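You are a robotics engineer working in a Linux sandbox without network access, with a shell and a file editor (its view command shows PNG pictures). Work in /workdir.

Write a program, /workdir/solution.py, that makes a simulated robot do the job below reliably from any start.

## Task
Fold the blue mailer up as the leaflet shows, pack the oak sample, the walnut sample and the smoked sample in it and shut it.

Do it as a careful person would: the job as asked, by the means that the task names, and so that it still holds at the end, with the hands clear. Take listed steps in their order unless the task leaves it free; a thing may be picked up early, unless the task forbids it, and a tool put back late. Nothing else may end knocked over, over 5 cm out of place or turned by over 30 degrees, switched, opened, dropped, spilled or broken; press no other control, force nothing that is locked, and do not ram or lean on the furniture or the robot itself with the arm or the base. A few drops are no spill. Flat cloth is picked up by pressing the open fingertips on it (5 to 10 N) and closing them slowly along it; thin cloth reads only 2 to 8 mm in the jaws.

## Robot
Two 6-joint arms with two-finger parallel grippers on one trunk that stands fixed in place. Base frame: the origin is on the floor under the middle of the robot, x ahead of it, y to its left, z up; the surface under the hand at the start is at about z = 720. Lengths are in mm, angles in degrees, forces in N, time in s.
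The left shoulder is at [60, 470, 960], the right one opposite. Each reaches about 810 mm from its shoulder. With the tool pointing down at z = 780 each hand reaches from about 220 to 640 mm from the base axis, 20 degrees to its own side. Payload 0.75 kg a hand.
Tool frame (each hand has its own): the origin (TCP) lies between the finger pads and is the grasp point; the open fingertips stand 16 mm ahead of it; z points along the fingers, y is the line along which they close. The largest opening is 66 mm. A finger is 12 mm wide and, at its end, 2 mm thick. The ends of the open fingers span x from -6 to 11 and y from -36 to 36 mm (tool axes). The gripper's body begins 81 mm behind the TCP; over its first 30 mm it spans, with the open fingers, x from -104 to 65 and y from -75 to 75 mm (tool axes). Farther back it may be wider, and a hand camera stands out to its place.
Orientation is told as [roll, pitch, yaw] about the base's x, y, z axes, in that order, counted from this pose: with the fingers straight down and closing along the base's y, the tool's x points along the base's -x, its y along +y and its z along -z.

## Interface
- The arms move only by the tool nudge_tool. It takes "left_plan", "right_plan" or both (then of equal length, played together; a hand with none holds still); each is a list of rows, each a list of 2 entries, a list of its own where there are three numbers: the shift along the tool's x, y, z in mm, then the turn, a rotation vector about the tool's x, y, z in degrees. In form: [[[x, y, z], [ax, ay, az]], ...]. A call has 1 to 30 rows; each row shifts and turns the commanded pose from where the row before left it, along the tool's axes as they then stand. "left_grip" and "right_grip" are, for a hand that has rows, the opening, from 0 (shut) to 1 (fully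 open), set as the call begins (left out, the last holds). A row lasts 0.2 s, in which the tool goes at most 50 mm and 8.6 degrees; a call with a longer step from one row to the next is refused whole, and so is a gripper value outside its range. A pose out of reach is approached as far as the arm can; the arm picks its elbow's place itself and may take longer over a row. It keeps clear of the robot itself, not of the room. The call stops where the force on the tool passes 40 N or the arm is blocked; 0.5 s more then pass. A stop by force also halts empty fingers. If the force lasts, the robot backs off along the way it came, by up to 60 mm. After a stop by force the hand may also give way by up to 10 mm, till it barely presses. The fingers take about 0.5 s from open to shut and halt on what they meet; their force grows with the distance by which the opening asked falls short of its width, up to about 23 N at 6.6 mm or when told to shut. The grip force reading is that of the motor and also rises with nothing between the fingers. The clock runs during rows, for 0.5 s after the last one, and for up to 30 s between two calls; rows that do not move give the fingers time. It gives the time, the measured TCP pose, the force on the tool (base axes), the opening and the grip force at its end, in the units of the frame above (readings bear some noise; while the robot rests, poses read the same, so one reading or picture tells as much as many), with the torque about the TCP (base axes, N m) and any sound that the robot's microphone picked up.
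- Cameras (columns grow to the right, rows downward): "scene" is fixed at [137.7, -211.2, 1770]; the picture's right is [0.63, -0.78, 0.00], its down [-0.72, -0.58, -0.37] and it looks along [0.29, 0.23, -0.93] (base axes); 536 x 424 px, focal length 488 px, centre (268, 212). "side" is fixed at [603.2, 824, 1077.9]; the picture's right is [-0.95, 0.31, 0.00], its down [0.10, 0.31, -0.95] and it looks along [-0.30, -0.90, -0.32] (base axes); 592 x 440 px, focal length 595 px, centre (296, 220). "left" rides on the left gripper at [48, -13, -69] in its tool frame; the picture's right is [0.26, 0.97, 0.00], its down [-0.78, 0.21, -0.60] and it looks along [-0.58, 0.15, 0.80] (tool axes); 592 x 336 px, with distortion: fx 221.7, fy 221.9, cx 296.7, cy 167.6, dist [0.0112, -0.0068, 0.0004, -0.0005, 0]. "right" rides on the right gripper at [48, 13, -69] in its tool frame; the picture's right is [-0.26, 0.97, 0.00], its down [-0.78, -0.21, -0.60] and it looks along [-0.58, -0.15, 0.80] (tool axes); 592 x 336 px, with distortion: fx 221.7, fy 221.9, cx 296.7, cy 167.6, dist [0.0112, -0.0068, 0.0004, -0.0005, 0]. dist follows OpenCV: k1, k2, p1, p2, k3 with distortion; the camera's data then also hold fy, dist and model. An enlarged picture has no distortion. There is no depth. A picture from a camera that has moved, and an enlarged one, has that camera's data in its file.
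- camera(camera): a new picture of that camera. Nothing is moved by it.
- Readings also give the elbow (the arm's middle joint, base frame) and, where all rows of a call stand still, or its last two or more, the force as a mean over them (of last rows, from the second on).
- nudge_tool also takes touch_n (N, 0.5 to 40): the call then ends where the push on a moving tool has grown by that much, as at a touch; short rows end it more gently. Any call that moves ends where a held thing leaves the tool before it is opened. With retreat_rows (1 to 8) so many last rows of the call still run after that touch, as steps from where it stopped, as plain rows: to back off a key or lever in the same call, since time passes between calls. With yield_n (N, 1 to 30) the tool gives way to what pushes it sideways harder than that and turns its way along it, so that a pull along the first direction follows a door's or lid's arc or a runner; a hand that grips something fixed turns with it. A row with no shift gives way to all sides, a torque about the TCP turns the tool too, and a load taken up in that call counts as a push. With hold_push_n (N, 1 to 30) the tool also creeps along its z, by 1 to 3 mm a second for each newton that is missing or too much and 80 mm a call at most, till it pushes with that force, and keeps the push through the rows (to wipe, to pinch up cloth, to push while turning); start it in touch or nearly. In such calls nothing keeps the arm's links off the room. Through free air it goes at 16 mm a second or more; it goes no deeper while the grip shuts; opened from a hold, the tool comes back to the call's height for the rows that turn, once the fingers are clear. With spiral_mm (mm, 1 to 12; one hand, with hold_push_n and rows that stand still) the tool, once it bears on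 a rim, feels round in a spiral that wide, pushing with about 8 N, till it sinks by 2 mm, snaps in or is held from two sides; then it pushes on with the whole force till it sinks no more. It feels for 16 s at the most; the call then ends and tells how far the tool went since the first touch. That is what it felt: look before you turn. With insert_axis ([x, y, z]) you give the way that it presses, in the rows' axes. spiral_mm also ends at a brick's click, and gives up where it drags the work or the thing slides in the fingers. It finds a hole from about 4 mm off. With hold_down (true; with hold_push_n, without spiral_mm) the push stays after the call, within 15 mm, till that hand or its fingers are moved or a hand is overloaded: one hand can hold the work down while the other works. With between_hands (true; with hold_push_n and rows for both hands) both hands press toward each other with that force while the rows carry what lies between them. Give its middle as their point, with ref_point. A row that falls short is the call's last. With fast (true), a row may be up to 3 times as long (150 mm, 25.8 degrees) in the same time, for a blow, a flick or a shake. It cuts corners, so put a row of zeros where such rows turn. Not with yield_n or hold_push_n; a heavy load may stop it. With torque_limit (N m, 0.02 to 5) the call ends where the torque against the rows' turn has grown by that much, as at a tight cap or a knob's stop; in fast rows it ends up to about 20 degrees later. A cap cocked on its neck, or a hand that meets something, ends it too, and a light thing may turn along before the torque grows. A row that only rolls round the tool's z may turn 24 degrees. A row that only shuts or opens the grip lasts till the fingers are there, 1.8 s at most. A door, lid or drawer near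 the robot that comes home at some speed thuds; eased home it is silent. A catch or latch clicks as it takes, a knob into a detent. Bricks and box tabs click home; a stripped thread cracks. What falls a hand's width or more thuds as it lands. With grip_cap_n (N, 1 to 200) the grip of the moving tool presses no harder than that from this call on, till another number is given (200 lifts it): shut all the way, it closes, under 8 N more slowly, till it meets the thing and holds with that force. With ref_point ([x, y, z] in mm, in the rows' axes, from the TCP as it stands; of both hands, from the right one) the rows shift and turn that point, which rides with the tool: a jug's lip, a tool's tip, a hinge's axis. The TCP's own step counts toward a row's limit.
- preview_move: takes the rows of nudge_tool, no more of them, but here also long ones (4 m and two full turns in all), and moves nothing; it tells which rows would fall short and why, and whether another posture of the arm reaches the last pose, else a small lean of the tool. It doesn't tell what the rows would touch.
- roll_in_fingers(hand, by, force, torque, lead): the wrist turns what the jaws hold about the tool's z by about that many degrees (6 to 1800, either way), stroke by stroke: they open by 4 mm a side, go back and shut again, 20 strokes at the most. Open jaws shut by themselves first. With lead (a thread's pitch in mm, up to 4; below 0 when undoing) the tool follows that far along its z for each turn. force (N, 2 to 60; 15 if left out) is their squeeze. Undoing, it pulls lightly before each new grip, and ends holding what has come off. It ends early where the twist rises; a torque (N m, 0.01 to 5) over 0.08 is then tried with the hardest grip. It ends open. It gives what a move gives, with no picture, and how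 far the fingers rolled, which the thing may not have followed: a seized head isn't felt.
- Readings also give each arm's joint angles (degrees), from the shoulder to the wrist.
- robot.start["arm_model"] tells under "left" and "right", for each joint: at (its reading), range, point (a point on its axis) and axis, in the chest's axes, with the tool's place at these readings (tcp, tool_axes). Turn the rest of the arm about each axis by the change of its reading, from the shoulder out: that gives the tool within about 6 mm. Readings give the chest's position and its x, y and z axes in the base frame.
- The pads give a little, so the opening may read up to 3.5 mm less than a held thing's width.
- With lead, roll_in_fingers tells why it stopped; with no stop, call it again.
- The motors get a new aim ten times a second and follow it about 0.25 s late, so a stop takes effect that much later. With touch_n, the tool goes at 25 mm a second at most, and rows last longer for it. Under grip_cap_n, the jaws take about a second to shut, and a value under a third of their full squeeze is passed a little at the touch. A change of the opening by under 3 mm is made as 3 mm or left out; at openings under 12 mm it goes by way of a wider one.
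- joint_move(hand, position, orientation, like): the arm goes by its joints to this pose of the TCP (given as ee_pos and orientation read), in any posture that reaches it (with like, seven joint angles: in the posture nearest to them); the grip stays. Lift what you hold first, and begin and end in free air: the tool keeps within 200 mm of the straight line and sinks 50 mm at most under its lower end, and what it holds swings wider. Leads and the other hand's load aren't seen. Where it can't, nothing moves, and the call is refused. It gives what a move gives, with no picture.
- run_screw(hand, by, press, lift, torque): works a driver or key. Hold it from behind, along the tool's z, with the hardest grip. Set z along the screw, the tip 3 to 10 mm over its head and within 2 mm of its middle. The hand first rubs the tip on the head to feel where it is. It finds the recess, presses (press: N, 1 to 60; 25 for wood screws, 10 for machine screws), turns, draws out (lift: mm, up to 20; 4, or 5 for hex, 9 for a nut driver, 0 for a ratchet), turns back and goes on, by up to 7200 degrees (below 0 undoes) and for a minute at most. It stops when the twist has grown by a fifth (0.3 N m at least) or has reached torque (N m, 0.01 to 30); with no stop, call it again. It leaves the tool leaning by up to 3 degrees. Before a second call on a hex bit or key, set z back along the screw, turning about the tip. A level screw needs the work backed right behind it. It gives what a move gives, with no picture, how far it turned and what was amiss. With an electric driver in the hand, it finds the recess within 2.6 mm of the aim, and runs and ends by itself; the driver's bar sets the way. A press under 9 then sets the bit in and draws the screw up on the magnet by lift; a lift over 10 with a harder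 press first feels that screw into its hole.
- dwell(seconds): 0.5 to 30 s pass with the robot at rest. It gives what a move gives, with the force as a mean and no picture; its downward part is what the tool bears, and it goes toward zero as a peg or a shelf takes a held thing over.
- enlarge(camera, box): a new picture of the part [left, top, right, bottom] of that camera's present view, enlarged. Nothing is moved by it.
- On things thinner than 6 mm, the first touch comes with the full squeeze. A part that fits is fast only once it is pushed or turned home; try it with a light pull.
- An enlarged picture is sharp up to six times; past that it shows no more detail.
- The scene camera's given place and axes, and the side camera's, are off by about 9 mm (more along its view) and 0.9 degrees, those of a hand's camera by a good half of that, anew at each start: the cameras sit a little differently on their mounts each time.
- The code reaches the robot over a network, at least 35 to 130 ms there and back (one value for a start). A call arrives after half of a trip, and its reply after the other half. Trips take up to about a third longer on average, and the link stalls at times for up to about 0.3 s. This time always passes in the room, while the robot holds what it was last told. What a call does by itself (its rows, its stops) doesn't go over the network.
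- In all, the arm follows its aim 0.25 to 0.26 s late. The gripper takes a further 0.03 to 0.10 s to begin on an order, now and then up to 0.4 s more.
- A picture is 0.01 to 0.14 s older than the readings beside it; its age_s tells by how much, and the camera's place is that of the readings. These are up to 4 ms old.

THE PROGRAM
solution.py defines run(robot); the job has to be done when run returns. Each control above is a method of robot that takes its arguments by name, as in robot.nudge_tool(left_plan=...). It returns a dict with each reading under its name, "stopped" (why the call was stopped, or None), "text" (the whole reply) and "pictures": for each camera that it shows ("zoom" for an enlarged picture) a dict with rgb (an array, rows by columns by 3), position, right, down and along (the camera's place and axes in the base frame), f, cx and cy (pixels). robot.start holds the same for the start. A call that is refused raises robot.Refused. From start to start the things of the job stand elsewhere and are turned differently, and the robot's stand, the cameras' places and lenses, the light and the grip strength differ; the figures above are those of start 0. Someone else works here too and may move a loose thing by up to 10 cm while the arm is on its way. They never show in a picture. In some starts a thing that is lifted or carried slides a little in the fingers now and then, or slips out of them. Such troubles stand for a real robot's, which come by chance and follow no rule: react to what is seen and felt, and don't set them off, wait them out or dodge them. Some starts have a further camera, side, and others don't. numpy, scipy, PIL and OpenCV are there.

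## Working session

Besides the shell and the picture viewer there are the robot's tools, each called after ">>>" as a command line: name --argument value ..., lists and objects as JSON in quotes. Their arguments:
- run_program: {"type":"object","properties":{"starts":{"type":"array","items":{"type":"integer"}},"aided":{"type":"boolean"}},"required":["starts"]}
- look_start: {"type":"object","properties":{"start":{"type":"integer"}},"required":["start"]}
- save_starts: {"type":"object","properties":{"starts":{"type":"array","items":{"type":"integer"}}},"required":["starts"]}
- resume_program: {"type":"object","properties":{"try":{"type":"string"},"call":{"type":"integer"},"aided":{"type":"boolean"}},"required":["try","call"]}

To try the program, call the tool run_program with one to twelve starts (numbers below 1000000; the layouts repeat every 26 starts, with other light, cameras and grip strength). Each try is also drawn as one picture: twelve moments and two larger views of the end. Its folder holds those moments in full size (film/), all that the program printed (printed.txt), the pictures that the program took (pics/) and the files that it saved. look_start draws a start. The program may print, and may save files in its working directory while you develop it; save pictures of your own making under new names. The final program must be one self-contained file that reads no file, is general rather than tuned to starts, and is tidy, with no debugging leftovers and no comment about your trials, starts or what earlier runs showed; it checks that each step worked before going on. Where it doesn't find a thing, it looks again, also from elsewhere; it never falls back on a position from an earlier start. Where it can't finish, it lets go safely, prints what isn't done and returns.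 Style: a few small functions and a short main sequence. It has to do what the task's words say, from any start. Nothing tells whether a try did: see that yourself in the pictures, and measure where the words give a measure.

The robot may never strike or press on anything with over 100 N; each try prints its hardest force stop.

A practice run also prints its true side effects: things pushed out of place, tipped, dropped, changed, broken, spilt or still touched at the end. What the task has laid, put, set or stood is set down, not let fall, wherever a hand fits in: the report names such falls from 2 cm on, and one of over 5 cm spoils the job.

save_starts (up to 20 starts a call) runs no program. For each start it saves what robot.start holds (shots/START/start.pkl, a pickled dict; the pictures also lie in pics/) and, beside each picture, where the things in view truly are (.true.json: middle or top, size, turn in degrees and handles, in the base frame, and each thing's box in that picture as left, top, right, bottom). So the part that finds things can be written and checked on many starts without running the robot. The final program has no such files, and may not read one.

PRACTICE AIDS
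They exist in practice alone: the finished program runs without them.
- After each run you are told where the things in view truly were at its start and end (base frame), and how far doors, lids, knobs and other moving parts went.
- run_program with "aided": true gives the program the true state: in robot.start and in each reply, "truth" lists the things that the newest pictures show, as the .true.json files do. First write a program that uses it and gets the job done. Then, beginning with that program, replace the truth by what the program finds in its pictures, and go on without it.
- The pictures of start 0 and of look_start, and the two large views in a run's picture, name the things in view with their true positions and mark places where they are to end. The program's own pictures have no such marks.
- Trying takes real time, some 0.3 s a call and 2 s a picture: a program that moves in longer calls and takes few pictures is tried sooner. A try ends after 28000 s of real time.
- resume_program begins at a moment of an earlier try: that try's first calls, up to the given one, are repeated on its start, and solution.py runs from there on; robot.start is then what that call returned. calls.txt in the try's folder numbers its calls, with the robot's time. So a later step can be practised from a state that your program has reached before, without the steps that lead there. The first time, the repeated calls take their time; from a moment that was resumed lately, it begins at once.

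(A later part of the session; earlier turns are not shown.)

>>> run_program --starts '[120,121,122,123,124,125,126,127,128,129,130,131]'

```text
start 120: the program ran to its end; ended at 1750 s after 765 calls; force stops 0; side effects: none; picture: runs/070_start120/film.png
truly, at the start (base frame, mm): blue mailer middle [381.0, -169.0, 721.0], turned -104.0 degrees; oak sample middle [572.0, 202.0, 728.0], turned 151.0 degrees; blue mailer inside top [385.0, -170.0, 723.0], turned -104.0 degrees; walnut sample middle [529.0, 33.0, 728.0], turned -92.0 degrees; smoked sample middle [447.0, -419.0, 728.0], turned 94.0 degrees; blue mailer right inner wall middle [337.0, -350.0, 721.0], turned to -0.0 degrees (shut 90.0, open 0.0); blue mailer right wall top middle [345.0, -318.0, 721.0], turned to -0.0 degrees (shut 90.0, open 0.0); blue mailer right back ear middle [434.0, -293.0, 721.0], turned to 0.0 degrees (shut 90.0, open 0.0); blue mailer right outer wall middle [353.0, -285.0, 721.0], turned to -0.0 degrees (shut 90.0, open 0.0); blue mailer right lid wing middle [516.0, -304.0, 721.0], turned to 0.0 degrees (shut 90.0, open 0.0); blue mailer left inner wall middle [426.0, 11.0, 721.0], turned to -0.0 degrees (shut 90.0, open 0.0); blue mailer left wall top middle [418.0, -21.0, 721.0], turned to -0.0 degrees (shut 90.0, open 0.0); blue mailer left front ear middle [329.0, -46.0, 721.0], turned to -0.0 degrees (shut 90.0, open 0.0); blue mailer left outer wall middle [410.0, -53.0, 721.0], turned to -0.0 degrees (shut 90.0, open 0.0); blue mailer right front ear middle [278.0, -254.0, 721.0], turned to -0.0 degrees (shut 90.0, open 0.0); blue mailer back wall middle [461.0, -189.0, 721.0], turned to -0.0 degrees (shut 90.0, open 0.0)
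truly, at the end (base frame, mm): blue mailer middle [379.0, -5.0, 721.0], turned -93.0 degrees; oak sample middle [380.0, 24.0, 731.0], turned 179.0 degrees; blue mailer inside top [383.0, -5.0, 723.0], turned -93.0 degrees; walnut sample middle [382.0, -28.0, 731.0], turned -2.0 degrees; smoked sample middle [384.0, -2.0, 747.0], turned 178.0 degrees; brass wing nut middle [348.0, 368.0, 730.0], turned -20.0 degrees; blue mailer right wall top middle [375.0, -90.0, 783.0], turned to 81.6 degrees (shut 90.0, open 0.0); blue mailer left wall top middle [383.0, 81.0, 782.0], turned to 90.5 degrees (shut 90.0, open 0.0); steel collar middle [423.0, 370.0, 725.0], turned 180.0 degrees; blue mailer right outer wall middle [375.0, -93.0, 752.0], turned to 89.6 degrees (shut 90.0, open 0.0); blue mailer right front ear middle [346.0, -88.0, 751.0], turned to 89.4 degrees (shut 90.0, open 0.0); blue mailer right inner wall middle [375.0, -86.0, 754.0], turned to 97.6 degrees (shut 90.0, open 0.0); blue mailer left outer wall middle [384.0, 84.0, 752.0], turned to 89.5 degrees (shut 90.0, open 0.0); blue mailer right lid wing middle [377.0, -82.0, 758.0], turned to 89.8 degrees (shut 90.0, open 0.0); blue mailer left front ear middle [354.0, 82.0, 751.0], turned to 89.4 degrees (shut 90.0, open 0.0); blue mailer right back ear middle [404.0, -91.0, 750.0], turned to 89.5 degrees (shut 90.0, open 0.0)
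truly, parts that move: blue mailer right inner wall turns from 90 (shut) to 0 (open) degrees: -0 at the start, -0 to 108.7 on the way, 97.6 at the end; blue mailer right wall top turns from 90 (shut) to 0 (open) degrees: -0 at the start, -0.2 to 98.5 on the way, 81.6 at the end; blue mailer right back ear turns from 90 (shut) to 0 (open) degrees: 0 at the start, -35.1 to 147.3 on the way, 89.5 at the end; blue mailer right outer wall turns from 90 (shut) to 0 (open) degrees: -0 at the start, -0 to 90.4 on the way, 89.6 at the end; blue mailer right lid wing turns from 90 (shut) to 0 (open) degrees: 0 at the start, -13.8 to 154.2 on the way, 89.8 at the end; blue mailer left inner wall turns from 90 (shut) to 0 (open) degrees: -0 at the start, -0 to 107.6 on the way, 88.9 at the end; blue mailer left wall top turns from 90 (shut) to 0 (open) degrees: -0 at the start, -0.8 to 98.4 on the way, 90.5 at the end; blue mailer left front ear turns from 90 (shut) to 0 (open) degrees: -0 at the start, -35 to 143 on the way, 89.4 at the end
The mailer is folded, packed and shut.

start 121: the program ran to its end; ended at 1940 s after 861 calls; force stops 0; side effects: none; picture: runs/070_start121/film.png
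truly, at the start (base frame, mm): blue mailer middle [378.0, -5.0, 721.0], turned -119.0 degrees; oak sample middle [351.0, 258.0, 728.0], turned 43.0 degrees; blue mailer inside top [381.0, -7.0, 723.0], turned -119.0 degrees; walnut sample middle [572.0, 186.0, 728.0], turned -174.0 degrees; smoked sample middle [508.0, -259.0, 728.0], turned 180.0 degrees; blue mailer right back ear middle [396.0, -138.0, 721.0], turned to 0.0 degrees (shut 90.0, open 0.0); blue mailer right wall top middle [303.0, -138.0, 721.0], turned to -0.0 degrees (shut 90.0, open 0.0); blue mailer right lid wing middle [471.0, -171.0, 721.0], turned to 0.0 degrees (shut 90.0, open 0.0); blue mailer right outer wall middle [320.0, -109.0, 721.0], turned to -0.0 degrees (shut 90.0, open 0.0); blue mailer right inner wall middle [287.0, -167.0, 721.0], turned to -0.0 degrees (shut 90.0, open 0.0); blue mailer back wall middle [450.0, -45.0, 721.0], turned to -0.0 degrees (shut 90.0, open 0.0); blue mailer lid middle [520.0, -84.0, 721.0], turned to -0.0 degrees (shut 90.0, open 0.0); blue mailer left front ear middle [360.0, 128.0, 721.0], turned to -0.0 degrees (shut 90.0, open 0.0); blue mailer right front ear middle [255.0, -59.0, 721.0], turned to -0.0 degrees (shut 90.0, open 0.0); blue mailer left inner wall middle [469.0, 157.0, 721.0], turned to -0.0 degrees (shut 90.0, open 0.0); blue mailer left wall top middle [453.0, 129.0, 721.0], turned to -0.0 degrees (shut 90.0, open 0.0)
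truly, at the end (base frame, mm): blue mailer middle [375.0, -2.0, 721.0], turned -93.0 degrees; oak sample middle [382.0, 28.0, 731.0], turned -6.0 degrees; blue mailer inside top [379.0, -2.0, 723.0], turned -93.0 degrees; walnut sample middle [380.0, -24.0, 731.0], turned -4.0 degrees; smoked sample middle [380.0, 3.0, 747.0], turned 177.0 degrees; blue mailer left wall top middle [379.0, 83.0, 782.0], turned to 94.0 degrees (shut 90.0, open 0.0); blue mailer right wall top middle [371.0, -87.0, 783.0], turned to 81.1 degrees (shut 90.0, open 0.0); blue mailer left outer wall middle [379.0, 87.0, 752.0], turned to 89.6 degrees (shut 90.0, open 0.0); blue mailer left front ear middle [349.0, 85.0, 751.0], turned to 89.4 degrees (shut 90.0, open 0.0); blue mailer right outer wall middle [371.0, -90.0, 752.0], turned to 89.6 degrees (shut 90.0, open 0.0); blue mailer left inner wall middle [379.0, 80.0, 752.0], turned to 85.3 degrees (shut 90.0, open 0.0); blue mailer left lid wing middle [380.0, 74.0, 758.0], turned to 92.1 degrees (shut 90.0, open 0.0); blue mailer right inner wall middle [371.0, -83.0, 754.0], turned to 98.2 degrees (shut 90.0, open 0.0); blue mailer right front ear middle [342.0, -86.0, 751.0], turned to 89.4 degrees (shut 90.0, open 0.0); blue mailer right back ear middle [400.0, -88.0, 750.0], turned to 89.5 degrees (shut 90.0, open 0.0); blue mailer left back ear middle [407.0, 82.0, 750.0], turned to 89.5 degrees (shut 90.0, open 0.0)
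truly, parts that move: blue mailer right back ear turns from 90 (shut) to 0 (open) degrees: 0 at the start, -30.4 to 149.7 on the way, 89.5 at the end; blue mailer right wall top turns from 90 (shut) to 0 (open) degrees: -0 at the start, -0.2 to 98.4 on the way, 81.1 at the end; blue mailer right lid wing turns from 90 (shut) to 0 (open) degrees: 0 at the start, -16.3 to 158.6 on the way, 93.9 at the end; blue mailer right outer wall turns from 90 (shut) to 0 (open) degrees: -0 at the start, -0 to 90.4 on the way, 89.6 at the end; blue mailer right inner wall turns from 90 (shut) to 0 (open) degrees: -0 at the start, -0 to 108.3 on the way, 98.2 at the end; blue mailer back wall turns from 90 (shut) to 0 (open) degrees: -0 at the start, -0 to 148.9 on the way, 91.1 at the end; blue mailer lid turns from 90 (shut) to 0 (open) degrees: -0 at the start, -4.6 to 91.5 on the way, 91.4 at the end; blue mailer left front ear turns from 90 (shut) to 0 (open) degrees: -0 at the start, -41.5 to 144.2 on the way, 89.4 at the end
stow: the sample is not where it should be
The mailer is folded, packed and shut.

start 122: the program ran to its end; ended at 1911 s after 869 calls; force stops 1, the hardest at 40 N; side effects: none; picture: runs/070_start122/film.png
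truly, at the start (base frame, mm): blue mailer middle [254.0, 89.0, 721.0], turned -70.0 degrees; oak sample middle [411.0, 356.0, 728.0], turned -113.0 degrees; blue mailer inside top [258.0, 90.0, 723.0], turned -70.0 degrees; walnut sample middle [551.0, 177.0, 728.0], turned -48.0 degrees; smoked sample middle [455.0, -254.0, 728.0], turned -71.0 degrees; blue mailer left lid wing middle [374.0, 237.0, 721.0], turned to 0.0 degrees (shut 90.0, open 0.0); blue mailer left back ear middle [294.0, 217.0, 721.0], turned to 0.0 degrees (shut 90.0, open 0.0); blue mailer lid middle [407.0, 143.0, 721.0], turned to -0.0 degrees (shut 90.0, open 0.0); blue mailer tuck flap middle [479.0, 169.0, 721.0], turned to -0.0 degrees (shut 90.0, open 0.0); blue mailer back wall middle [332.0, 116.0, 721.0], turned to -0.0 degrees (shut 90.0, open 0.0); blue mailer right outer wall middle [294.0, -24.0, 721.0], turned to -0.0 degrees (shut 90.0, open 0.0); blue mailer left outer wall middle [214.0, 201.0, 721.0], turned to -0.0 degrees (shut 90.0, open 0.0); blue mailer right wall top middle [306.0, -55.0, 721.0], turned to -0.0 degrees (shut 90.0, open 0.0); blue mailer left wall top middle [203.0, 232.0, 721.0], turned to -0.0 degrees (shut 90.0, open 0.0); blue mailer right inner wall middle [317.0, -87.0, 721.0], turned to -0.0 degrees (shut 90.0, open 0.0); blue mailer right front ear middle [214.0, -40.0, 721.0], turned to -0.0 degrees (shut 90.0, open 0.0)
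truly, at the end (base frame, mm): blue mailer middle [372.0, 1.0, 721.0], turned -92.0 degrees; oak sample middle [378.0, 28.0, 731.0], turned 178.0 degrees; blue mailer inside top [376.0, 1.0, 723.0], turned -92.0 degrees; walnut sample middle [372.0, -26.0, 731.0], turned -1.0 degrees; smoked sample middle [372.0, 2.0, 747.0], turned -2.0 degrees; blue mailer left wall top middle [375.0, 86.0, 782.0], turned to 90.6 degrees (shut 90.0, open 0.0); blue mailer right wall top middle [369.0, -84.0, 783.0], turned to 81.1 degrees (shut 90.0, open 0.0); blue mailer right outer wall middle [369.0, -87.0, 752.0], turned to 89.6 degrees (shut 90.0, open 0.0); blue mailer left outer wall middle [375.0, 90.0, 752.0], turned to 89.5 degrees (shut 90.0, open 0.0); blue mailer right front ear middle [340.0, -83.0, 751.0], turned to 89.4 degrees (shut 90.0, open 0.0); blue mailer right inner wall middle [369.0, -80.0, 754.0], turned to 98.2 degrees (shut 90.0, open 0.0); blue mailer right lid wing middle [370.0, -76.0, 758.0], turned to 89.0 degrees (shut 90.0, open 0.0); blue mailer left inner wall middle [375.0, 83.0, 753.0], turned to 88.7 degrees (shut 90.0, open 0.0); blue mailer left lid wing middle [376.0, 78.0, 758.0], turned to 90.8 degrees (shut 90.0, open 0.0); blue mailer right back ear middle [397.0, -85.0, 750.0], turned to 89.5 degrees (shut 90.0, open 0.0); blue mailer left back ear middle [404.0, 85.0, 750.0], turned to 89.5 degrees (shut 90.0, open 0.0)
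truly, parts that move: blue mailer left lid wing turns from 90 (shut) to 0 (open) degrees: 0 at the start, 0 to 155.7 on the way, 90.8 at the end; blue mailer left back ear turns from 90 (shut) to 0 (open) degrees: 0 at the start, -31.9 to 153.8 on the way, 89.5 at the end; blue mailer lid turns from 90 (shut) to 0 (open) degrees: -0 at the start, -4 to 91.5 on the way, 91.4 at the end; blue mailer tuck flap turns from 90 (shut) to 0 (open) degrees: -0 at the start, -0 to 124.5 on the way, 88.1 at the end; blue mailer back wall turns from 90 (shut) to 0 (open) degrees: -0 at the start, -0 to 149.3 on the way, 91.1 at the end; blue mailer right outer wall turns from 90 (shut) to 0 (open) degrees: -0 at the start, -0 to 90.4 on the way, 89.6 at the end; blue mailer left outer wall turns from 90 (shut) to 0 (open) degrees: -0 at the start, -0.4 to 90.4 on the way, 89.5 at the end; blue mailer right wall top turns from 90 (shut) to 0 (open) degrees: -0 at the start, -0.2 to 98.5 on the way, 81.1 at the end
lift front: stopped in row 8 (left hand): the force on the tool passed its limit at 40 N (the readings are from after the stop); the commanded pose is now the measured one
The mailer is folded, packed and shut.

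start 123: the program ran to its end; ended at 1733 s after 759 calls; force stops 0; side effects: none; picture: runs/070_start123/film.png
truly, at the start (base frame, mm): blue mailer middle [353.0, -101.0, 721.0], turned -71.0 degrees; oak sample middle [385.0, 351.0, 728.0], turned -41.0 degrees; blue mailer inside top [356.0, -100.0, 723.0], turned -71.0 degrees; walnut sample middle [463.0, 143.0, 728.0], turned 143.0 degrees; smoked sample middle [610.0, -227.0, 728.0], turned -12.0 degrees; blue mailer front wall middle [275.0, -127.0, 721.0], turned to 0.0 degrees (shut 90.0, open 0.0); blue mailer right front ear middle [311.0, -229.0, 721.0], turned to -0.0 degrees (shut 90.0, open 0.0); blue mailer right outer wall middle [391.0, -214.0, 721.0], turned to -0.0 degrees (shut 90.0, open 0.0); blue mailer back wall middle [431.0, -75.0, 721.0], turned to -0.0 degrees (shut 90.0, open 0.0); blue mailer right wall top middle [401.0, -246.0, 721.0], turned to -0.0 degrees (shut 90.0, open 0.0); blue mailer left front ear middle [242.0, -25.0, 721.0], turned to -0.0 degrees (shut 90.0, open 0.0); blue mailer right back ear middle [463.0, -177.0, 721.0], turned to 0.0 degrees (shut 90.0, open 0.0); blue mailer left outer wall middle [315.0, 12.0, 721.0], turned to -0.0 degrees (shut 90.0, open 0.0); blue mailer left inner wall middle [293.0, 75.0, 721.0], turned to -0.0 degrees (shut 90.0, open 0.0); blue mailer right inner wall middle [412.0, -277.0, 721.0], turned to -0.0 degrees (shut 90.0, open 0.0); blue mailer left wall top middle [304.0, 44.0, 721.0], turned to -0.0 degrees (shut 90.0, open 0.0)
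truly, at the end (base frame, mm): blue mailer middle [379.0, -5.0, 721.0], turned -92.0 degrees; oak sample middle [382.0, 25.0, 731.0], turned 176.0 degrees; blue mailer inside top [383.0, -6.0, 723.0], turned -92.0 degrees; walnut sample middle [383.0, -32.0, 731.0], turned 179.0 degrees; smoked sample middle [383.0, -3.0, 747.0], turned -1.0 degrees; blue mailer left wall top middle [381.0, 80.0, 783.0], turned to 89.4 degrees (shut 90.0, open 0.0); blue mailer right wall top middle [377.0, -91.0, 783.0], turned to 81.8 degrees (shut 90.0, open 0.0); blue mailer right outer wall middle [376.0, -94.0, 752.0], turned to 89.6 degrees (shut 90.0, open 0.0); blue mailer left outer wall middle [381.0, 83.0, 752.0], turned to 89.5 degrees (shut 90.0, open 0.0); blue mailer left front ear middle [352.0, 80.0, 751.0], turned to 89.4 degrees (shut 90.0, open 0.0); blue mailer right front ear middle [347.0, -90.0, 751.0], turned to 89.5 degrees (shut 90.0, open 0.0); blue mailer right inner wall middle [377.0, -87.0, 754.0], turned to 97.5 degrees (shut 90.0, open 0.0); blue mailer left inner wall middle [381.0, 76.0, 753.0], turned to 89.9 degrees (shut 90.0, open 0.0); blue mailer right lid wing middle [378.0, -83.0, 758.0], turned to 89.0 degrees (shut 90.0, open 0.0); blue mailer left lid wing middle [382.0, 71.0, 758.0], turned to 91.6 degrees (shut 90.0, open 0.0); blue mailer right back ear middle [405.0, -91.0, 750.0], turned to 89.5 degrees (shut 90.0, open 0.0)
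truly, parts that move: blue mailer front wall turns from 90 (shut) to 0 (open) degrees: 0 at the start, 0 to 150.4 on the way, 89.3 at the end; blue mailer right front ear turns from 90 (shut) to 0 (open) degrees: -0 at the start, -34.7 to 162.3 on the way, 89.5 at the end; blue mailer right outer wall turns from 90 (shut) to 0 (open) degrees: -0 at the start, -0 to 90.4 on the way, 89.6 at the end; blue mailer back wall turns from 90 (shut) to 0 (open) degrees: -0 at the start, -0 to 149.4 on the way, 91.1 at the end; blue mailer right wall top turns from 90 (shut) to 0 (open) degrees: -0 at the start, -0.2 to 98.3 on the way, 81.8 at the end; blue mailer left front ear turns from 90 (shut) to 0 (open) degrees: -0 at the start, -34.7 to 148.3 on the way, 89.4 at the end; blue mailer right back ear turns from 90 (shut) to 0 (open) degrees: 0 at the start, -32.3 to 150.3 on the way, 89.5 at the end; blue mailer left outer wall turns from 90 (shut) to 0 (open) degrees: -0 at the start, -0.8 to 90.4 on the way, 89.5 at the end
The mailer is folded, packed and shut.

start 124: the program ran to its end; ended at 1863 s after 823 calls; force stops 0; side effects: none; picture: runs/070_start124/film.png
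truly, at the start (base frame, mm): blue mailer middle [312.0, -79.0, 721.0], turned -59.0 degrees; oak sample middle [429.0, 235.0, 728.0], turned 4.0 degrees; blue mailer inside top [316.0, -77.0, 723.0], turned -59.0 degrees; walnut sample middle [539.0, 156.0, 728.0], turned -46.0 degrees; smoked sample middle [535.0, -270.0, 728.0], turned -98.0 degrees; blue mailer left lid wing middle [401.0, 90.0, 721.0], turned to 0.0 degrees (shut 90.0, open 0.0); blue mailer left back ear middle [327.0, 55.0, 721.0], turned to 0.0 degrees (shut 90.0, open 0.0); blue mailer lid middle [452.0, 4.0, 721.0], turned to -0.0 degrees (shut 90.0, open 0.0); blue mailer tuck flap middle [518.0, 44.0, 721.0], turned to -0.0 degrees (shut 90.0, open 0.0); blue mailer left wall top middle [234.0, 53.0, 721.0], turned to -0.0 degrees (shut 90.0, open 0.0); blue mailer back wall middle [383.0, -37.0, 721.0], turned to -0.0 degrees (shut 90.0, open 0.0); blue mailer left inner wall middle [217.0, 81.0, 721.0], turned to -0.0 degrees (shut 90.0, open 0.0); blue mailer left outer wall middle [252.0, 24.0, 721.0], turned to -0.0 degrees (shut 90.0, open 0.0); blue mailer right outer wall middle [373.0, -181.0, 721.0], turned to -0.0 degrees (shut 90.0, open 0.0); blue mailer right wall top middle [391.0, -210.0, 721.0], turned to -0.0 degrees (shut 90.0, open 0.0); blue mailer right inner wall middle [407.0, -238.0, 721.0], turned to -0.0 degrees (shut 90.0, open 0.0)
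truly, at the end (base frame, mm): blue mailer middle [375.0, -6.0, 721.0], turned -93.0 degrees; oak sample middle [379.0, 21.0, 731.0], turned -4.0 degrees; blue mailer inside top [379.0, -7.0, 723.0], turned -93.0 degrees; walnut sample middle [375.0, -33.0, 731.0], turned -4.0 degrees; smoked sample middle [376.0, -4.0, 747.0], turned -4.0 degrees; blue mailer left wall top middle [380.0, 79.0, 782.0], turned to 93.6 degrees (shut 90.0, open 0.0); blue mailer right wall top middle [371.0, -91.0, 783.0], turned to 81.2 degrees (shut 90.0, open 0.0); blue mailer left outer wall middle [380.0, 82.0, 752.0], turned to 89.6 degrees (shut 90.0, open 0.0); blue mailer left front ear middle [351.0, 80.0, 751.0], turned to 89.4 degrees (shut 90.0, open 0.0); blue mailer right outer wall middle [370.0, -95.0, 752.0], turned to 89.6 degrees (shut 90.0, open 0.0); blue mailer left inner wall middle [380.0, 75.0, 752.0], turned to 85.7 degrees (shut 90.0, open 0.0); blue mailer left lid wing middle [381.0, 70.0, 758.0], turned to 92.3 degrees (shut 90.0, open 0.0); blue mailer right front ear middle [341.0, -90.0, 751.0], turned to 89.4 degrees (shut 90.0, open 0.0); blue mailer right inner wall middle [371.0, -88.0, 754.0], turned to 98.0 degrees (shut 90.0, open 0.0); blue mailer left back ear middle [408.0, 77.0, 750.0], turned to 89.5 degrees (shut 90.0, open 0.0); blue mailer right lid wing middle [372.0, -82.0, 758.0], turned to 92.2 degrees (shut 90.0, open 0.0)
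truly, parts that move: blue mailer left lid wing turns from 90 (shut) to 0 (open) degrees: 0 at the start, 0 to 158.4 on the way, 92.3 at the end; blue mailer left back ear turns from 90 (shut) to 0 (open) degrees: 0 at the start, -29.8 to 150.9 on the way, 89.5 at the end; blue mailer lid turns from 90 (shut) to 0 (open) degrees: -0 at the start, -4.4 to 91.5 on the way, 91.4 at the end; blue mailer tuck flap turns from 90 (shut) to 0 (open) degrees: -0 at the start, -0 to 125.7 on the way, 88.2 at the end; blue mailer left wall top turns from 90 (shut) to 0 (open) degrees: -0 at the start, -0.7 to 95.1 on the way, 93.6 at the end; blue mailer back wall turns from 90 (shut) to 0 (open) degrees: -0 at the start, -0 to 148.8 on the way, 91.1 at the end; blue mailer left inner wall turns from 90 (shut) to 0 (open) degrees: -0 at the start, -0 to 108.9 on the way, 85.7 at the end; blue mailer left outer wall turns from 90 (shut) to 0 (open) degrees: -0 at the start, -0.7 to 90.4 on the way, 89.6 at the end
The mailer is folded, packed and shut.

start 125: the program ran to its end; ended at 1746 s after 780 calls; force stops 0; side effects: none; picture: runs/070_start125/film.png
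truly, at the start (base frame, mm): blue mailer middle [361.0, 29.0, 721.0], turned -122.0 degrees; oak sample middle [360.0, 285.0, 728.0], turned -100.0 degrees; blue mailer inside top [365.0, 26.0, 723.0], turned -122.0 degrees; walnut sample middle [520.0, 269.0, 728.0], turned -131.0 degrees; smoked sample middle [475.0, -259.0, 728.0], turned 156.0 degrees; blue mailer left front ear middle [349.0, 162.0, 721.0], turned to -0.0 degrees (shut 90.0, open 0.0); blue mailer left wall top middle [441.0, 159.0, 721.0], turned to -0.0 degrees (shut 90.0, open 0.0); blue mailer left outer wall middle [424.0, 130.0, 721.0], turned to -0.0 degrees (shut 90.0, open 0.0); blue mailer left inner wall middle [459.0, 187.0, 721.0], turned to -0.0 degrees (shut 90.0, open 0.0); blue mailer front wall middle [292.0, 71.0, 721.0], turned to 0.0 degrees (shut 90.0, open 0.0); blue mailer left back ear middle [486.0, 78.0, 721.0], turned to 0.0 degrees (shut 90.0, open 0.0); blue mailer right back ear middle [374.0, -105.0, 721.0], turned to 0.0 degrees (shut 90.0, open 0.0); blue mailer right wall top middle [281.0, -102.0, 721.0], turned to -0.0 degrees (shut 90.0, open 0.0); blue mailer right outer wall middle [299.0, -73.0, 721.0], turned to -0.0 degrees (shut 90.0, open 0.0); blue mailer right inner wall middle [264.0, -130.0, 721.0], turned to -0.0 degrees (shut 90.0, open 0.0); blue mailer right lid wing middle [448.0, -141.0, 721.0], turned to 0.0 degrees (shut 90.0, open 0.0)
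truly, at the end (base frame, mm): blue mailer middle [371.0, 1.0, 721.0], turned -94.0 degrees; oak sample middle [374.0, 27.0, 731.0], turned 173.0 degrees; blue mailer inside top [375.0, 1.0, 723.0], turned -94.0 degrees; walnut sample middle [373.0, -24.0, 731.0], turned 174.0 degrees; smoked sample middle [376.0, 5.0, 747.0], turned 176.0 degrees; blue mailer left wall top middle [377.0, 86.0, 782.0], turned to 91.3 degrees (shut 90.0, open 0.0); blue mailer right wall top middle [365.0, -84.0, 783.0], turned to 81.1 degrees (shut 90.0, open 0.0); blue mailer left outer wall middle [377.0, 89.0, 752.0], turned to 89.5 degrees (shut 90.0, open 0.0); blue mailer left front ear middle [347.0, 88.0, 751.0], turned to 89.4 degrees (shut 90.0, open 0.0); blue mailer right outer wall middle [365.0, -87.0, 752.0], turned to 89.6 degrees (shut 90.0, open 0.0); blue mailer left lid wing middle [377.0, 78.0, 758.0], turned to 89.0 degrees (shut 90.0, open 0.0); blue mailer left inner wall middle [376.0, 82.0, 753.0], turned to 88.0 degrees (shut 90.0, open 0.0); blue mailer right back ear middle [393.0, -86.0, 750.0], turned to 89.5 degrees (shut 90.0, open 0.0); blue mailer right inner wall middle [365.0, -80.0, 754.0], turned to 98.1 degrees (shut 90.0, open 0.0); blue mailer right lid wing middle [367.0, -76.0, 758.0], turned to 89.0 degrees (shut 90.0, open 0.0); blue mailer left back ear middle [405.0, 84.0, 750.0], turned to 89.5 degrees (shut 90.0, open 0.0)
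truly, parts that move: blue mailer left front ear turns from 90 (shut) to 0 (open) degrees: -0 at the start, -28.1 to 153 on the way, 89.4 at the end; blue mailer left wall top turns from 90 (shut) to 0 (open) degrees: -0 at the start, -0.6 to 98.2 on the way, 91.3 at the end; blue mailer left outer wall turns from 90 (shut) to 0 (open) degrees: -0 at the start, -0.6 to 90.4 on the way, 89.5 at the end; blue mailer left inner wall turns from 90 (shut) to 0 (open) degrees: -0 at the start, -0 to 109 on the way, 88 at the end; blue mailer front wall turns from 90 (shut) to 0 (open) degrees: 0 at the start, 0 to 148.8 on the way, 89.3 at the end; blue mailer left back ear turns from 90 (shut) to 0 (open) degrees: 0 at the start, -41.5 to 148.6 on the way, 89.5 at the end; blue mailer right back ear turns from 90 (shut) to 0 (open) degrees: 0 at the start, -41.5 to 149.5 on the way, 89.5 at the end; blue mailer right wall top turns from 90 (shut) to 0 (open) degrees: -0 at the start, -0.3 to 98.5 on the way, 81.1 at the end
The mailer is folded, packed and shut.

start 126: the program ran to its end; ended at 1763 s after 781 calls; force stops 0; side effects: none; picture: runs/070_start126/film.png
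truly, at the start (base frame, mm): blue mailer middle [293.0, 79.0, 721.0], turned -87.0 degrees; oak sample middle [427.0, 315.0, 728.0], turned -149.0 degrees; blue mailer inside top [297.0, 79.0, 723.0], turned -87.0 degrees; walnut sample middle [591.0, 309.0, 728.0], turned -54.0 degrees; smoked sample middle [515.0, -269.0, 728.0], turned 107.0 degrees; blue mailer right wall top middle [300.0, -73.0, 721.0], turned to -0.0 degrees (shut 90.0, open 0.0); blue mailer right back ear middle [379.0, -24.0, 721.0], turned to 0.0 degrees (shut 90.0, open 0.0); blue mailer right outer wall middle [299.0, -40.0, 721.0], turned to -0.0 degrees (shut 90.0, open 0.0); blue mailer right inner wall middle [302.0, -106.0, 721.0], turned to -0.0 degrees (shut 90.0, open 0.0); blue mailer right lid wing middle [460.0, -12.0, 721.0], turned to 0.0 degrees (shut 90.0, open 0.0); blue mailer right front ear middle [218.0, -32.0, 721.0], turned to -0.0 degrees (shut 90.0, open 0.0); brass wing nut middle [348.0, 468.0, 730.0], turned -20.0 degrees; blue mailer left inner wall middle [285.0, 265.0, 721.0], turned to -0.0 degrees (shut 90.0, open 0.0); steel collar middle [423.0, 470.0, 725.0], turned 180.0 degrees; blue mailer back wall middle [375.0, 83.0, 721.0], turned to -0.0 degrees (shut 90.0, open 0.0); six-sided core middle [508.0, 535.0, 798.0], turned -90.0 degrees
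truly, at the end (base frame, mm): blue mailer middle [371.0, -3.0, 721.0], turned -95.0 degrees; oak sample middle [370.0, 30.0, 731.0], turned 171.0 degrees; blue mailer inside top [375.0, -4.0, 723.0], turned -95.0 degrees; walnut sample middle [368.0, -23.0, 731.0], turned -6.0 degrees; smoked sample middle [372.0, -6.0, 747.0], turned 173.0 degrees; blue mailer left wall top middle [379.0, 82.0, 782.0], turned to 94.0 degrees (shut 90.0, open 0.0); blue mailer right wall top middle [363.0, -88.0, 783.0], turned to 80.8 degrees (shut 90.0, open 0.0); blue mailer left outer wall middle [379.0, 85.0, 752.0], turned to 89.6 degrees (shut 90.0, open 0.0); blue mailer right outer wall middle [363.0, -91.0, 752.0], turned to 89.6 degrees (shut 90.0, open 0.0); blue mailer left front ear middle [349.0, 84.0, 751.0], turned to 89.4 degrees (shut 90.0, open 0.0); blue mailer right inner wall middle [364.0, -84.0, 754.0], turned to 98.4 degrees (shut 90.0, open 0.0); blue mailer left lid wing middle [379.0, 74.0, 758.0], turned to 89.0 degrees (shut 90.0, open 0.0); blue mailer right front ear middle [334.0, -85.0, 751.0], turned to 89.4 degrees (shut 90.0, open 0.0); blue mailer left inner wall middle [378.0, 78.0, 752.0], turned to 85.3 degrees (shut 90.0, open 0.0); blue mailer right back ear middle [392.0, -90.0, 750.0], turned to 89.5 degrees (shut 90.0, open 0.0); blue mailer right lid wing middle [366.0, -78.0, 758.0], turned to 95.9 degrees (shut 90.0, open 0.0)
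truly, parts that move: blue mailer right wall top turns from 90 (shut) to 0 (open) degrees: -0 at the start, -0.2 to 98.4 on the way, 80.8 at the end; blue mailer right back ear turns from 90 (shut) to 0 (open) degrees: 0 at the start, -24.3 to 147.8 on the way, 89.5 at the end; blue mailer right outer wall turns from 90 (shut) to 0 (open) degrees: -0 at the start, -0 to 90.4 on the way, 89.6 at the end; blue mailer right inner wall turns from 90 (shut) to 0 (open) degrees: -0 at the start, -0 to 109.2 on the way, 98.4 at the end; blue mailer right lid wing turns from 90 (shut) to 0 (open) degrees: 0 at the start, -13.7 to 162.3 on the way, 95.9 at the end; blue mailer right front ear turns from 90 (shut) to 0 (open) degrees: -0 at the start, -31.1 to 143.8 on the way, 89.4 at the end; blue mailer left inner wall turns from 90 (shut) to 0 (open) degrees: -0 at the start, -0 to 109.8 on the way, 85.3 at the end; blue mailer back wall turns from 90 (shut) to 0 (open) degrees: -0 at the start, -0 to 146.7 on the way, 91.1 at the end
stow: the sample is not where it should be
The mailer is folded, packed and shut.

start 127: the program ran to its end; ended at 2022 s after 946 calls; force stops 0; side effects: none; picture: runs/070_start127/film.png
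truly, at the start (base frame, mm): blue mailer middle [271.0, -57.0, 721.0], turned -98.0 degrees; oak sample middle [397.0, 197.0, 728.0], turned 79.0 degrees; blue mailer inside top [275.0, -58.0, 723.0], turned -98.0 degrees; walnut sample middle [520.0, 133.0, 728.0], turned 56.0 degrees; smoked sample middle [345.0, -311.0, 728.0], turned 122.0 degrees; blue mailer left inner wall middle [296.0, 127.0, 721.0], turned to -0.0 degrees (shut 90.0, open 0.0); blue mailer left back ear middle [365.0, 38.0, 721.0], turned to 0.0 degrees (shut 90.0, open 0.0); blue mailer left wall top middle [292.0, 94.0, 721.0], turned to -0.0 degrees (shut 90.0, open 0.0); blue mailer left outer wall middle [287.0, 60.0, 721.0], turned to -0.0 degrees (shut 90.0, open 0.0); blue mailer left lid wing middle [445.0, 19.0, 721.0], turned to 0.0 degrees (shut 90.0, open 0.0); blue mailer left front ear middle [206.0, 60.0, 721.0], turned to -0.0 degrees (shut 90.0, open 0.0); blue mailer back wall middle [352.0, -69.0, 721.0], turned to -0.0 degrees (shut 90.0, open 0.0); blue mailer right back ear middle [336.0, -175.0, 721.0], turned to 0.0 degrees (shut 90.0, open 0.0); blue mailer lid middle [432.0, -80.0, 721.0], turned to -0.0 degrees (shut 90.0, open 0.0); blue mailer right lid wing middle [418.0, -178.0, 721.0], turned to 0.0 degrees (shut 90.0, open 0.0); blue mailer right wall top middle [250.0, -209.0, 721.0], turned to -0.0 degrees (shut 90.0, open 0.0)
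truly, at the end (base frame, mm): blue mailer middle [369.0, -6.0, 721.0], turned -92.0 degrees; oak sample middle [368.0, 22.0, 731.0], turned -3.0 degrees; blue mailer inside top [373.0, -6.0, 723.0], turned -92.0 degrees; walnut sample middle [372.0, -32.0, 731.0], turned 175.0 degrees; smoked sample middle [370.0, -5.0, 747.0], turned 179.0 degrees; blue mailer right wall top middle [366.0, -91.0, 783.0], turned to 82.3 degrees (shut 90.0, open 0.0); blue mailer left wall top middle [372.0, 80.0, 783.0], turned to 81.8 degrees (shut 90.0, open 0.0); blue mailer right outer wall middle [366.0, -94.0, 752.0], turned to 89.6 degrees (shut 90.0, open 0.0); blue mailer left outer wall middle [372.0, 83.0, 752.0], turned to 89.6 degrees (shut 90.0, open 0.0); blue mailer left front ear middle [342.0, 80.0, 751.0], turned to 89.4 degrees (shut 90.0, open 0.0); blue mailer right front ear middle [337.0, -90.0, 751.0], turned to 89.4 degrees (shut 90.0, open 0.0); blue mailer right inner wall middle [366.0, -87.0, 754.0], turned to 96.9 degrees (shut 90.0, open 0.0); blue mailer left inner wall middle [371.0, 76.0, 754.0], turned to 97.4 degrees (shut 90.0, open 0.0); blue mailer right lid wing middle [368.0, -83.0, 758.0], turned to 89.0 degrees (shut 90.0, open 0.0); blue mailer left lid wing middle [373.0, 72.0, 758.0], turned to 89.0 degrees (shut 90.0, open 0.0); blue mailer right back ear middle [395.0, -91.0, 750.0], turned to 89.5 degrees (shut 90.0, open 0.0)
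truly, parts that move: blue mailer left inner wall turns from 90 (shut) to 0 (open) degrees: -0 at the start, -0 to 108.8 on the way, 97.4 at the end; blue mailer left back ear turns from 90 (shut) to 0 (open) degrees: 0 at the start, -33.8 to 153.2 on the way, 89.5 at the end; blue mailer left wall top turns from 90 (shut) to 0 (open) degrees: -0 at the start, -0.7 to 98.1 on the way, 81.8 at the end; blue mailer left outer wall turns from 90 (shut) to 0 (open) degrees: -0 at the start, -0.7 to 90.4 on the way, 89.6 at the end; blue mailer left lid wing turns from 90 (shut) to 0 (open) degrees: 0 at the start, 0 to 151.8 on the way, 89 at the end; blue mailer left front ear turns from 90 (shut) to 0 (open) degrees: -0 at the start, -34.1 to 145.1 on the way, 89.4 at the end; blue mailer back wall turns from 90 (shut) to 0 (open) degrees: -0 at the start, -0 to 149.8 on the way, 91.1 at the end; blue mailer right back ear turns from 90 (shut) to 0 (open) degrees: 0 at the start, -33.8 to 146.5 on the way, 89.5 at the end
set aside: the sample is not in the fingers
set aside: the sample is not in the fingers
set aside: the sample is not in the fingers
The mailer is folded, packed and shut.

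start 128: the program ran to its end; ended at 393 s after 200 calls; force stops 0; side effects: none; picture: runs/070_start128/film.png
truly, at the start (base frame, mm): blue mailer middle [324.0, 86.0, 721.0], turned -93.0 degrees; oak sample middle [454.0, 368.0, 728.0], turned -174.0 degrees; blue mailer inside top [328.0, 86.0, 723.0], turned -93.0 degrees; walnut sample middle [522.0, 271.0, 728.0], turned 99.0 degrees; smoked sample middle [393.0, -269.0, 728.0], turned -93.0 degrees; blue mailer right outer wall middle [317.0, -33.0, 721.0], turned to -0.0 degrees (shut 90.0, open 0.0); blue mailer right front ear middle [238.0, -17.0, 721.0], turned to -0.0 degrees (shut 90.0, open 0.0); blue mailer right wall top middle [316.0, -67.0, 721.0], turned to -0.0 degrees (shut 90.0, open 0.0); blue mailer right inner wall middle [314.0, -100.0, 721.0], turned to -0.0 degrees (shut 90.0, open 0.0); blue mailer right back ear middle [399.0, -26.0, 721.0], turned to 0.0 degrees (shut 90.0, open 0.0); blue mailer front wall middle [242.0, 90.0, 721.0], turned to 0.0 degrees (shut 90.0, open 0.0); blue mailer back wall middle [406.0, 82.0, 721.0], turned to -0.0 degrees (shut 90.0, open 0.0); blue mailer right lid wing middle [481.0, -22.0, 721.0], turned to 0.0 degrees (shut 90.0, open 0.0); blue mailer left front ear middle [249.0, 198.0, 721.0], turned to -0.0 degrees (shut 90.0, open 0.0); blue mailer lid middle [486.0, 77.0, 721.0], turned to -0.0 degrees (shut 90.0, open 0.0); blue mailer left outer wall middle [330.0, 205.0, 721.0], turned to -0.0 degrees (shut 90.0, open 0.0)
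truly, at the end (base frame, mm): blue mailer middle [324.0, 86.0, 721.0], turned -93.0 degrees; oak sample middle [454.0, 368.0, 728.0], turned -174.0 degrees; blue mailer inside top [328.0, 86.0, 723.0], turned -93.0 degrees; walnut sample middle [522.0, 271.0, 728.0], turned 99.0 degrees; smoked sample middle [393.0, -269.0, 728.0], turned -93.0 degrees; blue mailer left wall top middle [332.0, 239.0, 721.0], turned to -0.0 degrees (shut 90.0, open 0.0); blue mailer left inner wall middle [334.0, 272.0, 721.0], turned to -0.0 degrees (shut 90.0, open 0.0); blue mailer left outer wall middle [330.0, 205.0, 721.0], turned to -0.0 degrees (shut 90.0, open 0.0); blue mailer left back ear middle [410.0, 189.0, 721.0], turned to 0.0 degrees (shut 90.0, open 0.0); blue mailer left front ear middle [249.0, 198.0, 721.0], turned to -0.0 degrees (shut 90.0, open 0.0); blue mailer left lid wing middle [491.0, 176.0, 721.0], turned to 0.0 degrees (shut 90.0, open 0.0); blue mailer right inner wall middle [314.0, -100.0, 721.0], turned to -0.0 degrees (shut 90.0, open 0.0); blue mailer back wall middle [406.0, 82.0, 721.0], turned to -0.0 degrees (shut 90.0, open 0.0); blue mailer front wall middle [242.0, 90.0, 721.0], turned to 0.0 degrees (shut 90.0, open 0.0); blue mailer right wall top middle [316.0, -67.0, 721.0], turned to -0.0 degrees (shut 90.0, open 0.0); steel collar middle [373.0, 470.0, 725.0], turned 180.0 degrees
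truly, parts that move: blue mailer right outer wall turns from 90 (shut) to 0 (open) degrees: -0 at the start, -0 to -0 on the way, -0 at the end; blue mailer right front ear turns from 90 (shut) to 0 (open) degrees: -0 at the start, -0 to -0 on the way, -0 at the end; blue mailer right wall top turns from 90 (shut) to 0 (open) degrees: -0 at the start, -0 to -0 on the way, -0 at the end; blue mailer right inner wall turns from 90 (shut) to 0 (open) degrees: -0 at the start, -0 to -0 on the way, -0 at the end; blue mailer right back ear turns from 90 (shut) to 0 (open) degrees: 0 at the start, 0 to 0 on the way, 0 at the end; blue mailer front wall turns from 90 (shut) to 0 (open) degrees: 0 at the start, 0 to 0 on the way, 0 at the end; blue mailer back wall turns from 90 (shut) to 0 (open) degrees: -0 at the start, -0 to -0 on the way, -0 at the end; blue mailer right lid wing turns from 90 (shut) to 0 (open) degrees: 0 at the start, 0 to 0 on the way, 0 at the end
set aside: there is no room to set a sample aside
set aside: there is no room to set a sample aside
set aside: there is no room to set a sample aside
set aside: there is no room to set a sample aside
set aside: there is no room to set a sample aside
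set aside: there is no room to set a sample aside
set aside: there is no room to set a sample aside
set aside: there is no room to set a sample aside
Stopped, because the samples stay in the way. Not done: making room; raising the back wall; raising the front wall; creasing them; folding the ears in; making the side walls; packing the oak sample; packing the walnut sample; packing the smoked sample; bending the tuck flap and the wings; shutting the lid

start 129: the program ran to its end; ended at 1779 s after 788 calls; force stops 0; side effects: none; picture: runs/070_start129/film.png
truly, at the start (base frame, mm): blue mailer middle [312.0, -27.0, 721.0], turned -84.0 degrees; oak sample middle [549.0, 376.0, 728.0], turned 162.0 degrees; blue mailer inside top [316.0, -27.0, 723.0], turned -84.0 degrees; walnut sample middle [514.0, 274.0, 728.0], turned 127.0 degrees; smoked sample middle [447.0, -216.0, 728.0], turned -90.0 degrees; blue mailer right back ear middle [403.0, -126.0, 721.0], turned to 0.0 degrees (shut 90.0, open 0.0); blue mailer right outer wall middle [324.0, -146.0, 721.0], turned to -0.0 degrees (shut 90.0, open 0.0); blue mailer right wall top middle [327.0, -180.0, 721.0], turned to -0.0 degrees (shut 90.0, open 0.0); blue mailer right lid wing middle [483.0, -110.0, 721.0], turned to 0.0 degrees (shut 90.0, open 0.0); blue mailer right inner wall middle [330.0, -212.0, 721.0], turned to -0.0 degrees (shut 90.0, open 0.0); blue mailer back wall middle [393.0, -19.0, 721.0], turned to -0.0 degrees (shut 90.0, open 0.0); blue mailer lid middle [473.0, -11.0, 721.0], turned to -0.0 degrees (shut 90.0, open 0.0); blue mailer right front ear middle [242.0, -142.0, 721.0], turned to -0.0 degrees (shut 90.0, open 0.0); blue mailer front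 wall middle [230.0, -36.0, 721.0], turned to 0.0 degrees (shut 90.0, open 0.0); blue mailer tuck flap middle [550.0, -4.0, 721.0], turned to -0.0 degrees (shut 90.0, open 0.0); blue mailer left back ear middle [381.0, 88.0, 721.0], turned to 0.0 degrees (shut 90.0, open 0.0)
truly, at the end (base frame, mm): blue mailer middle [371.0, -2.0, 721.0], turned -93.0 degrees; oak sample middle [373.0, 23.0, 731.0], turned 173.0 degrees; blue mailer inside top [375.0, -2.0, 723.0], turned -93.0 degrees; walnut sample middle [366.0, -30.0, 731.0], turned 177.0 degrees; smoked sample middle [373.0, -2.0, 747.0], turned -3.0 degrees; blue mailer left wall top middle [375.0, 83.0, 783.0], turned to 88.6 degrees (shut 90.0, open 0.0); blue mailer right wall top middle [367.0, -87.0, 783.0], turned to 81.4 degrees (shut 90.0, open 0.0); blue mailer left outer wall middle [376.0, 86.0, 752.0], turned to 89.5 degrees (shut 90.0, open 0.0); blue mailer left front ear middle [346.0, 84.0, 751.0], turned to 89.4 degrees (shut 90.0, open 0.0); blue mailer left inner wall middle [375.0, 79.0, 753.0], turned to 90.7 degrees (shut 90.0, open 0.0); blue mailer right outer wall middle [367.0, -91.0, 752.0], turned to 89.6 degrees (shut 90.0, open 0.0); blue mailer left lid wing middle [376.0, 73.0, 758.0], turned to 93.7 degrees (shut 90.0, open 0.0); blue mailer left back ear middle [404.0, 82.0, 750.0], turned to 89.5 degrees (shut 90.0, open 0.0); blue mailer right front ear middle [338.0, -86.0, 751.0], turned to 89.4 degrees (shut 90.0, open 0.0); blue mailer right inner wall middle [368.0, -83.0, 754.0], turned to 97.9 degrees (shut 90.0, open 0.0); blue mailer right lid wing middle [369.0, -80.0, 758.0], turned to 89.0 degrees (shut 90.0, open 0.0)
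truly, parts that move: blue mailer right back ear turns from 90 (shut) to 0 (open) degrees: 0 at the start, -28.1 to 151.8 on the way, 89.5 at the end; blue mailer right outer wall turns from 90 (shut) to 0 (open) degrees: -0 at the start, -0 to 90.4 on the way, 89.6 at the end; blue mailer right wall top turns from 90 (shut) to 0 (open) degrees: -0 at the start, -0.2 to 98.4 on the way, 81.4 at the end; blue mailer right lid wing turns from 90 (shut) to 0 (open) degrees: 0 at the start, -16.9 to 152.2 on the way, 89 at the end; blue mailer right inner wall turns from 90 (shut) to 0 (open) degrees: -0 at the start, -0 to 109.1 on the way, 97.9 at the end; blue mailer back wall turns from 90 (shut) to 0 (open) degrees: -0 at the start, -0 to 148.4 on the way, 91.1 at the end; blue mailer lid turns from 90 (shut) to 0 (open) degrees: -0 at the start, -4.4 to 91.5 on the way, 91.4 at the end; blue mailer right front ear turns from 90 (shut) to 0 (open) degrees: -0 at the start, -33.4 to 147.3 on the way, 89.4 at the end
set aside: the sample is not where it should be
The mailer is folded, packed and shut.

start 130: the program ran to its end; ended at 1666 s after 729 calls; force stops 0; side effects: none; picture: runs/070_start130/film.png
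truly, at the start (base frame, mm): blue mailer middle [249.0, 25.0, 721.0], turned -79.0 degrees; oak sample middle [539.0, 302.0, 728.0], turned 167.0 degrees; blue mailer inside top [253.0, 25.0, 723.0], turned -79.0 degrees; walnut sample middle [531.0, 206.0, 728.0], turned 27.0 degrees; smoked sample middle [434.0, -335.0, 728.0], turned -165.0 degrees; blue mailer right back ear middle [349.0, -65.0, 721.0], turned to 0.0 degrees (shut 90.0, open 0.0); blue mailer right inner wall middle [286.0, -158.0, 721.0], turned to -0.0 degrees (shut 90.0, open 0.0); blue mailer right wall top middle [279.0, -125.0, 721.0], turned to -0.0 degrees (shut 90.0, open 0.0); blue mailer right lid wing middle [428.0, -41.0, 721.0], turned to 0.0 degrees (shut 90.0, open 0.0); blue mailer right outer wall middle [273.0, -92.0, 721.0], turned to -0.0 degrees (shut 90.0, open 0.0); blue mailer left lid wing middle [389.0, 154.0, 721.0], turned to 0.0 degrees (shut 90.0, open 0.0); blue mailer back wall middle [330.0, 41.0, 721.0], turned to -0.0 degrees (shut 90.0, open 0.0); blue mailer lid middle [409.0, 56.0, 721.0], turned to -0.0 degrees (shut 90.0, open 0.0); blue mailer right front ear middle [192.0, -97.0, 721.0], turned to -0.0 degrees (shut 90.0, open 0.0); blue mailer left back ear middle [307.0, 146.0, 721.0], turned to 0.0 degrees (shut 90.0, open 0.0); six-sided core middle [458.0, 535.0, 798.0], turned -90.0 degrees
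truly, at the end (base frame, mm): blue mailer middle [369.0, -4.0, 721.0], turned -94.0 degrees; oak sample middle [372.0, 25.0, 731.0], turned 175.0 degrees; blue mailer inside top [373.0, -5.0, 723.0], turned -94.0 degrees; walnut sample middle [369.0, -28.0, 731.0], turned 175.0 degrees; smoked sample middle [373.0, -4.0, 747.0], turned -4.0 degrees; blue mailer left wall top middle [374.0, 81.0, 782.0], turned to 93.3 degrees (shut 90.0, open 0.0); blue mailer right wall top middle [363.0, -89.0, 783.0], turned to 81.1 degrees (shut 90.0, open 0.0); blue mailer left outer wall middle [374.0, 84.0, 752.0], turned to 89.6 degrees (shut 90.0, open 0.0); blue mailer left front ear middle [345.0, 83.0, 751.0], turned to 89.5 degrees (shut 90.0, open 0.0); blue mailer right outer wall middle [363.0, -93.0, 752.0], turned to 89.6 degrees (shut 90.0, open 0.0); blue mailer left inner wall middle [374.0, 77.0, 752.0], turned to 86.0 degrees (shut 90.0, open 0.0); blue mailer left lid wing middle [375.0, 72.0, 758.0], turned to 90.3 degrees (shut 90.0, open 0.0); blue mailer right inner wall middle [364.0, -86.0, 754.0], turned to 98.2 degrees (shut 90.0, open 0.0); blue mailer right front ear middle [334.0, -87.0, 751.0], turned to 89.5 degrees (shut 90.0, open 0.0); blue mailer right lid wing middle [365.0, -82.0, 758.0], turned to 89.0 degrees (shut 90.0, open 0.0); blue mailer right back ear middle [392.0, -91.0, 750.0], turned to 89.5 degrees (shut 90.0, open 0.0)
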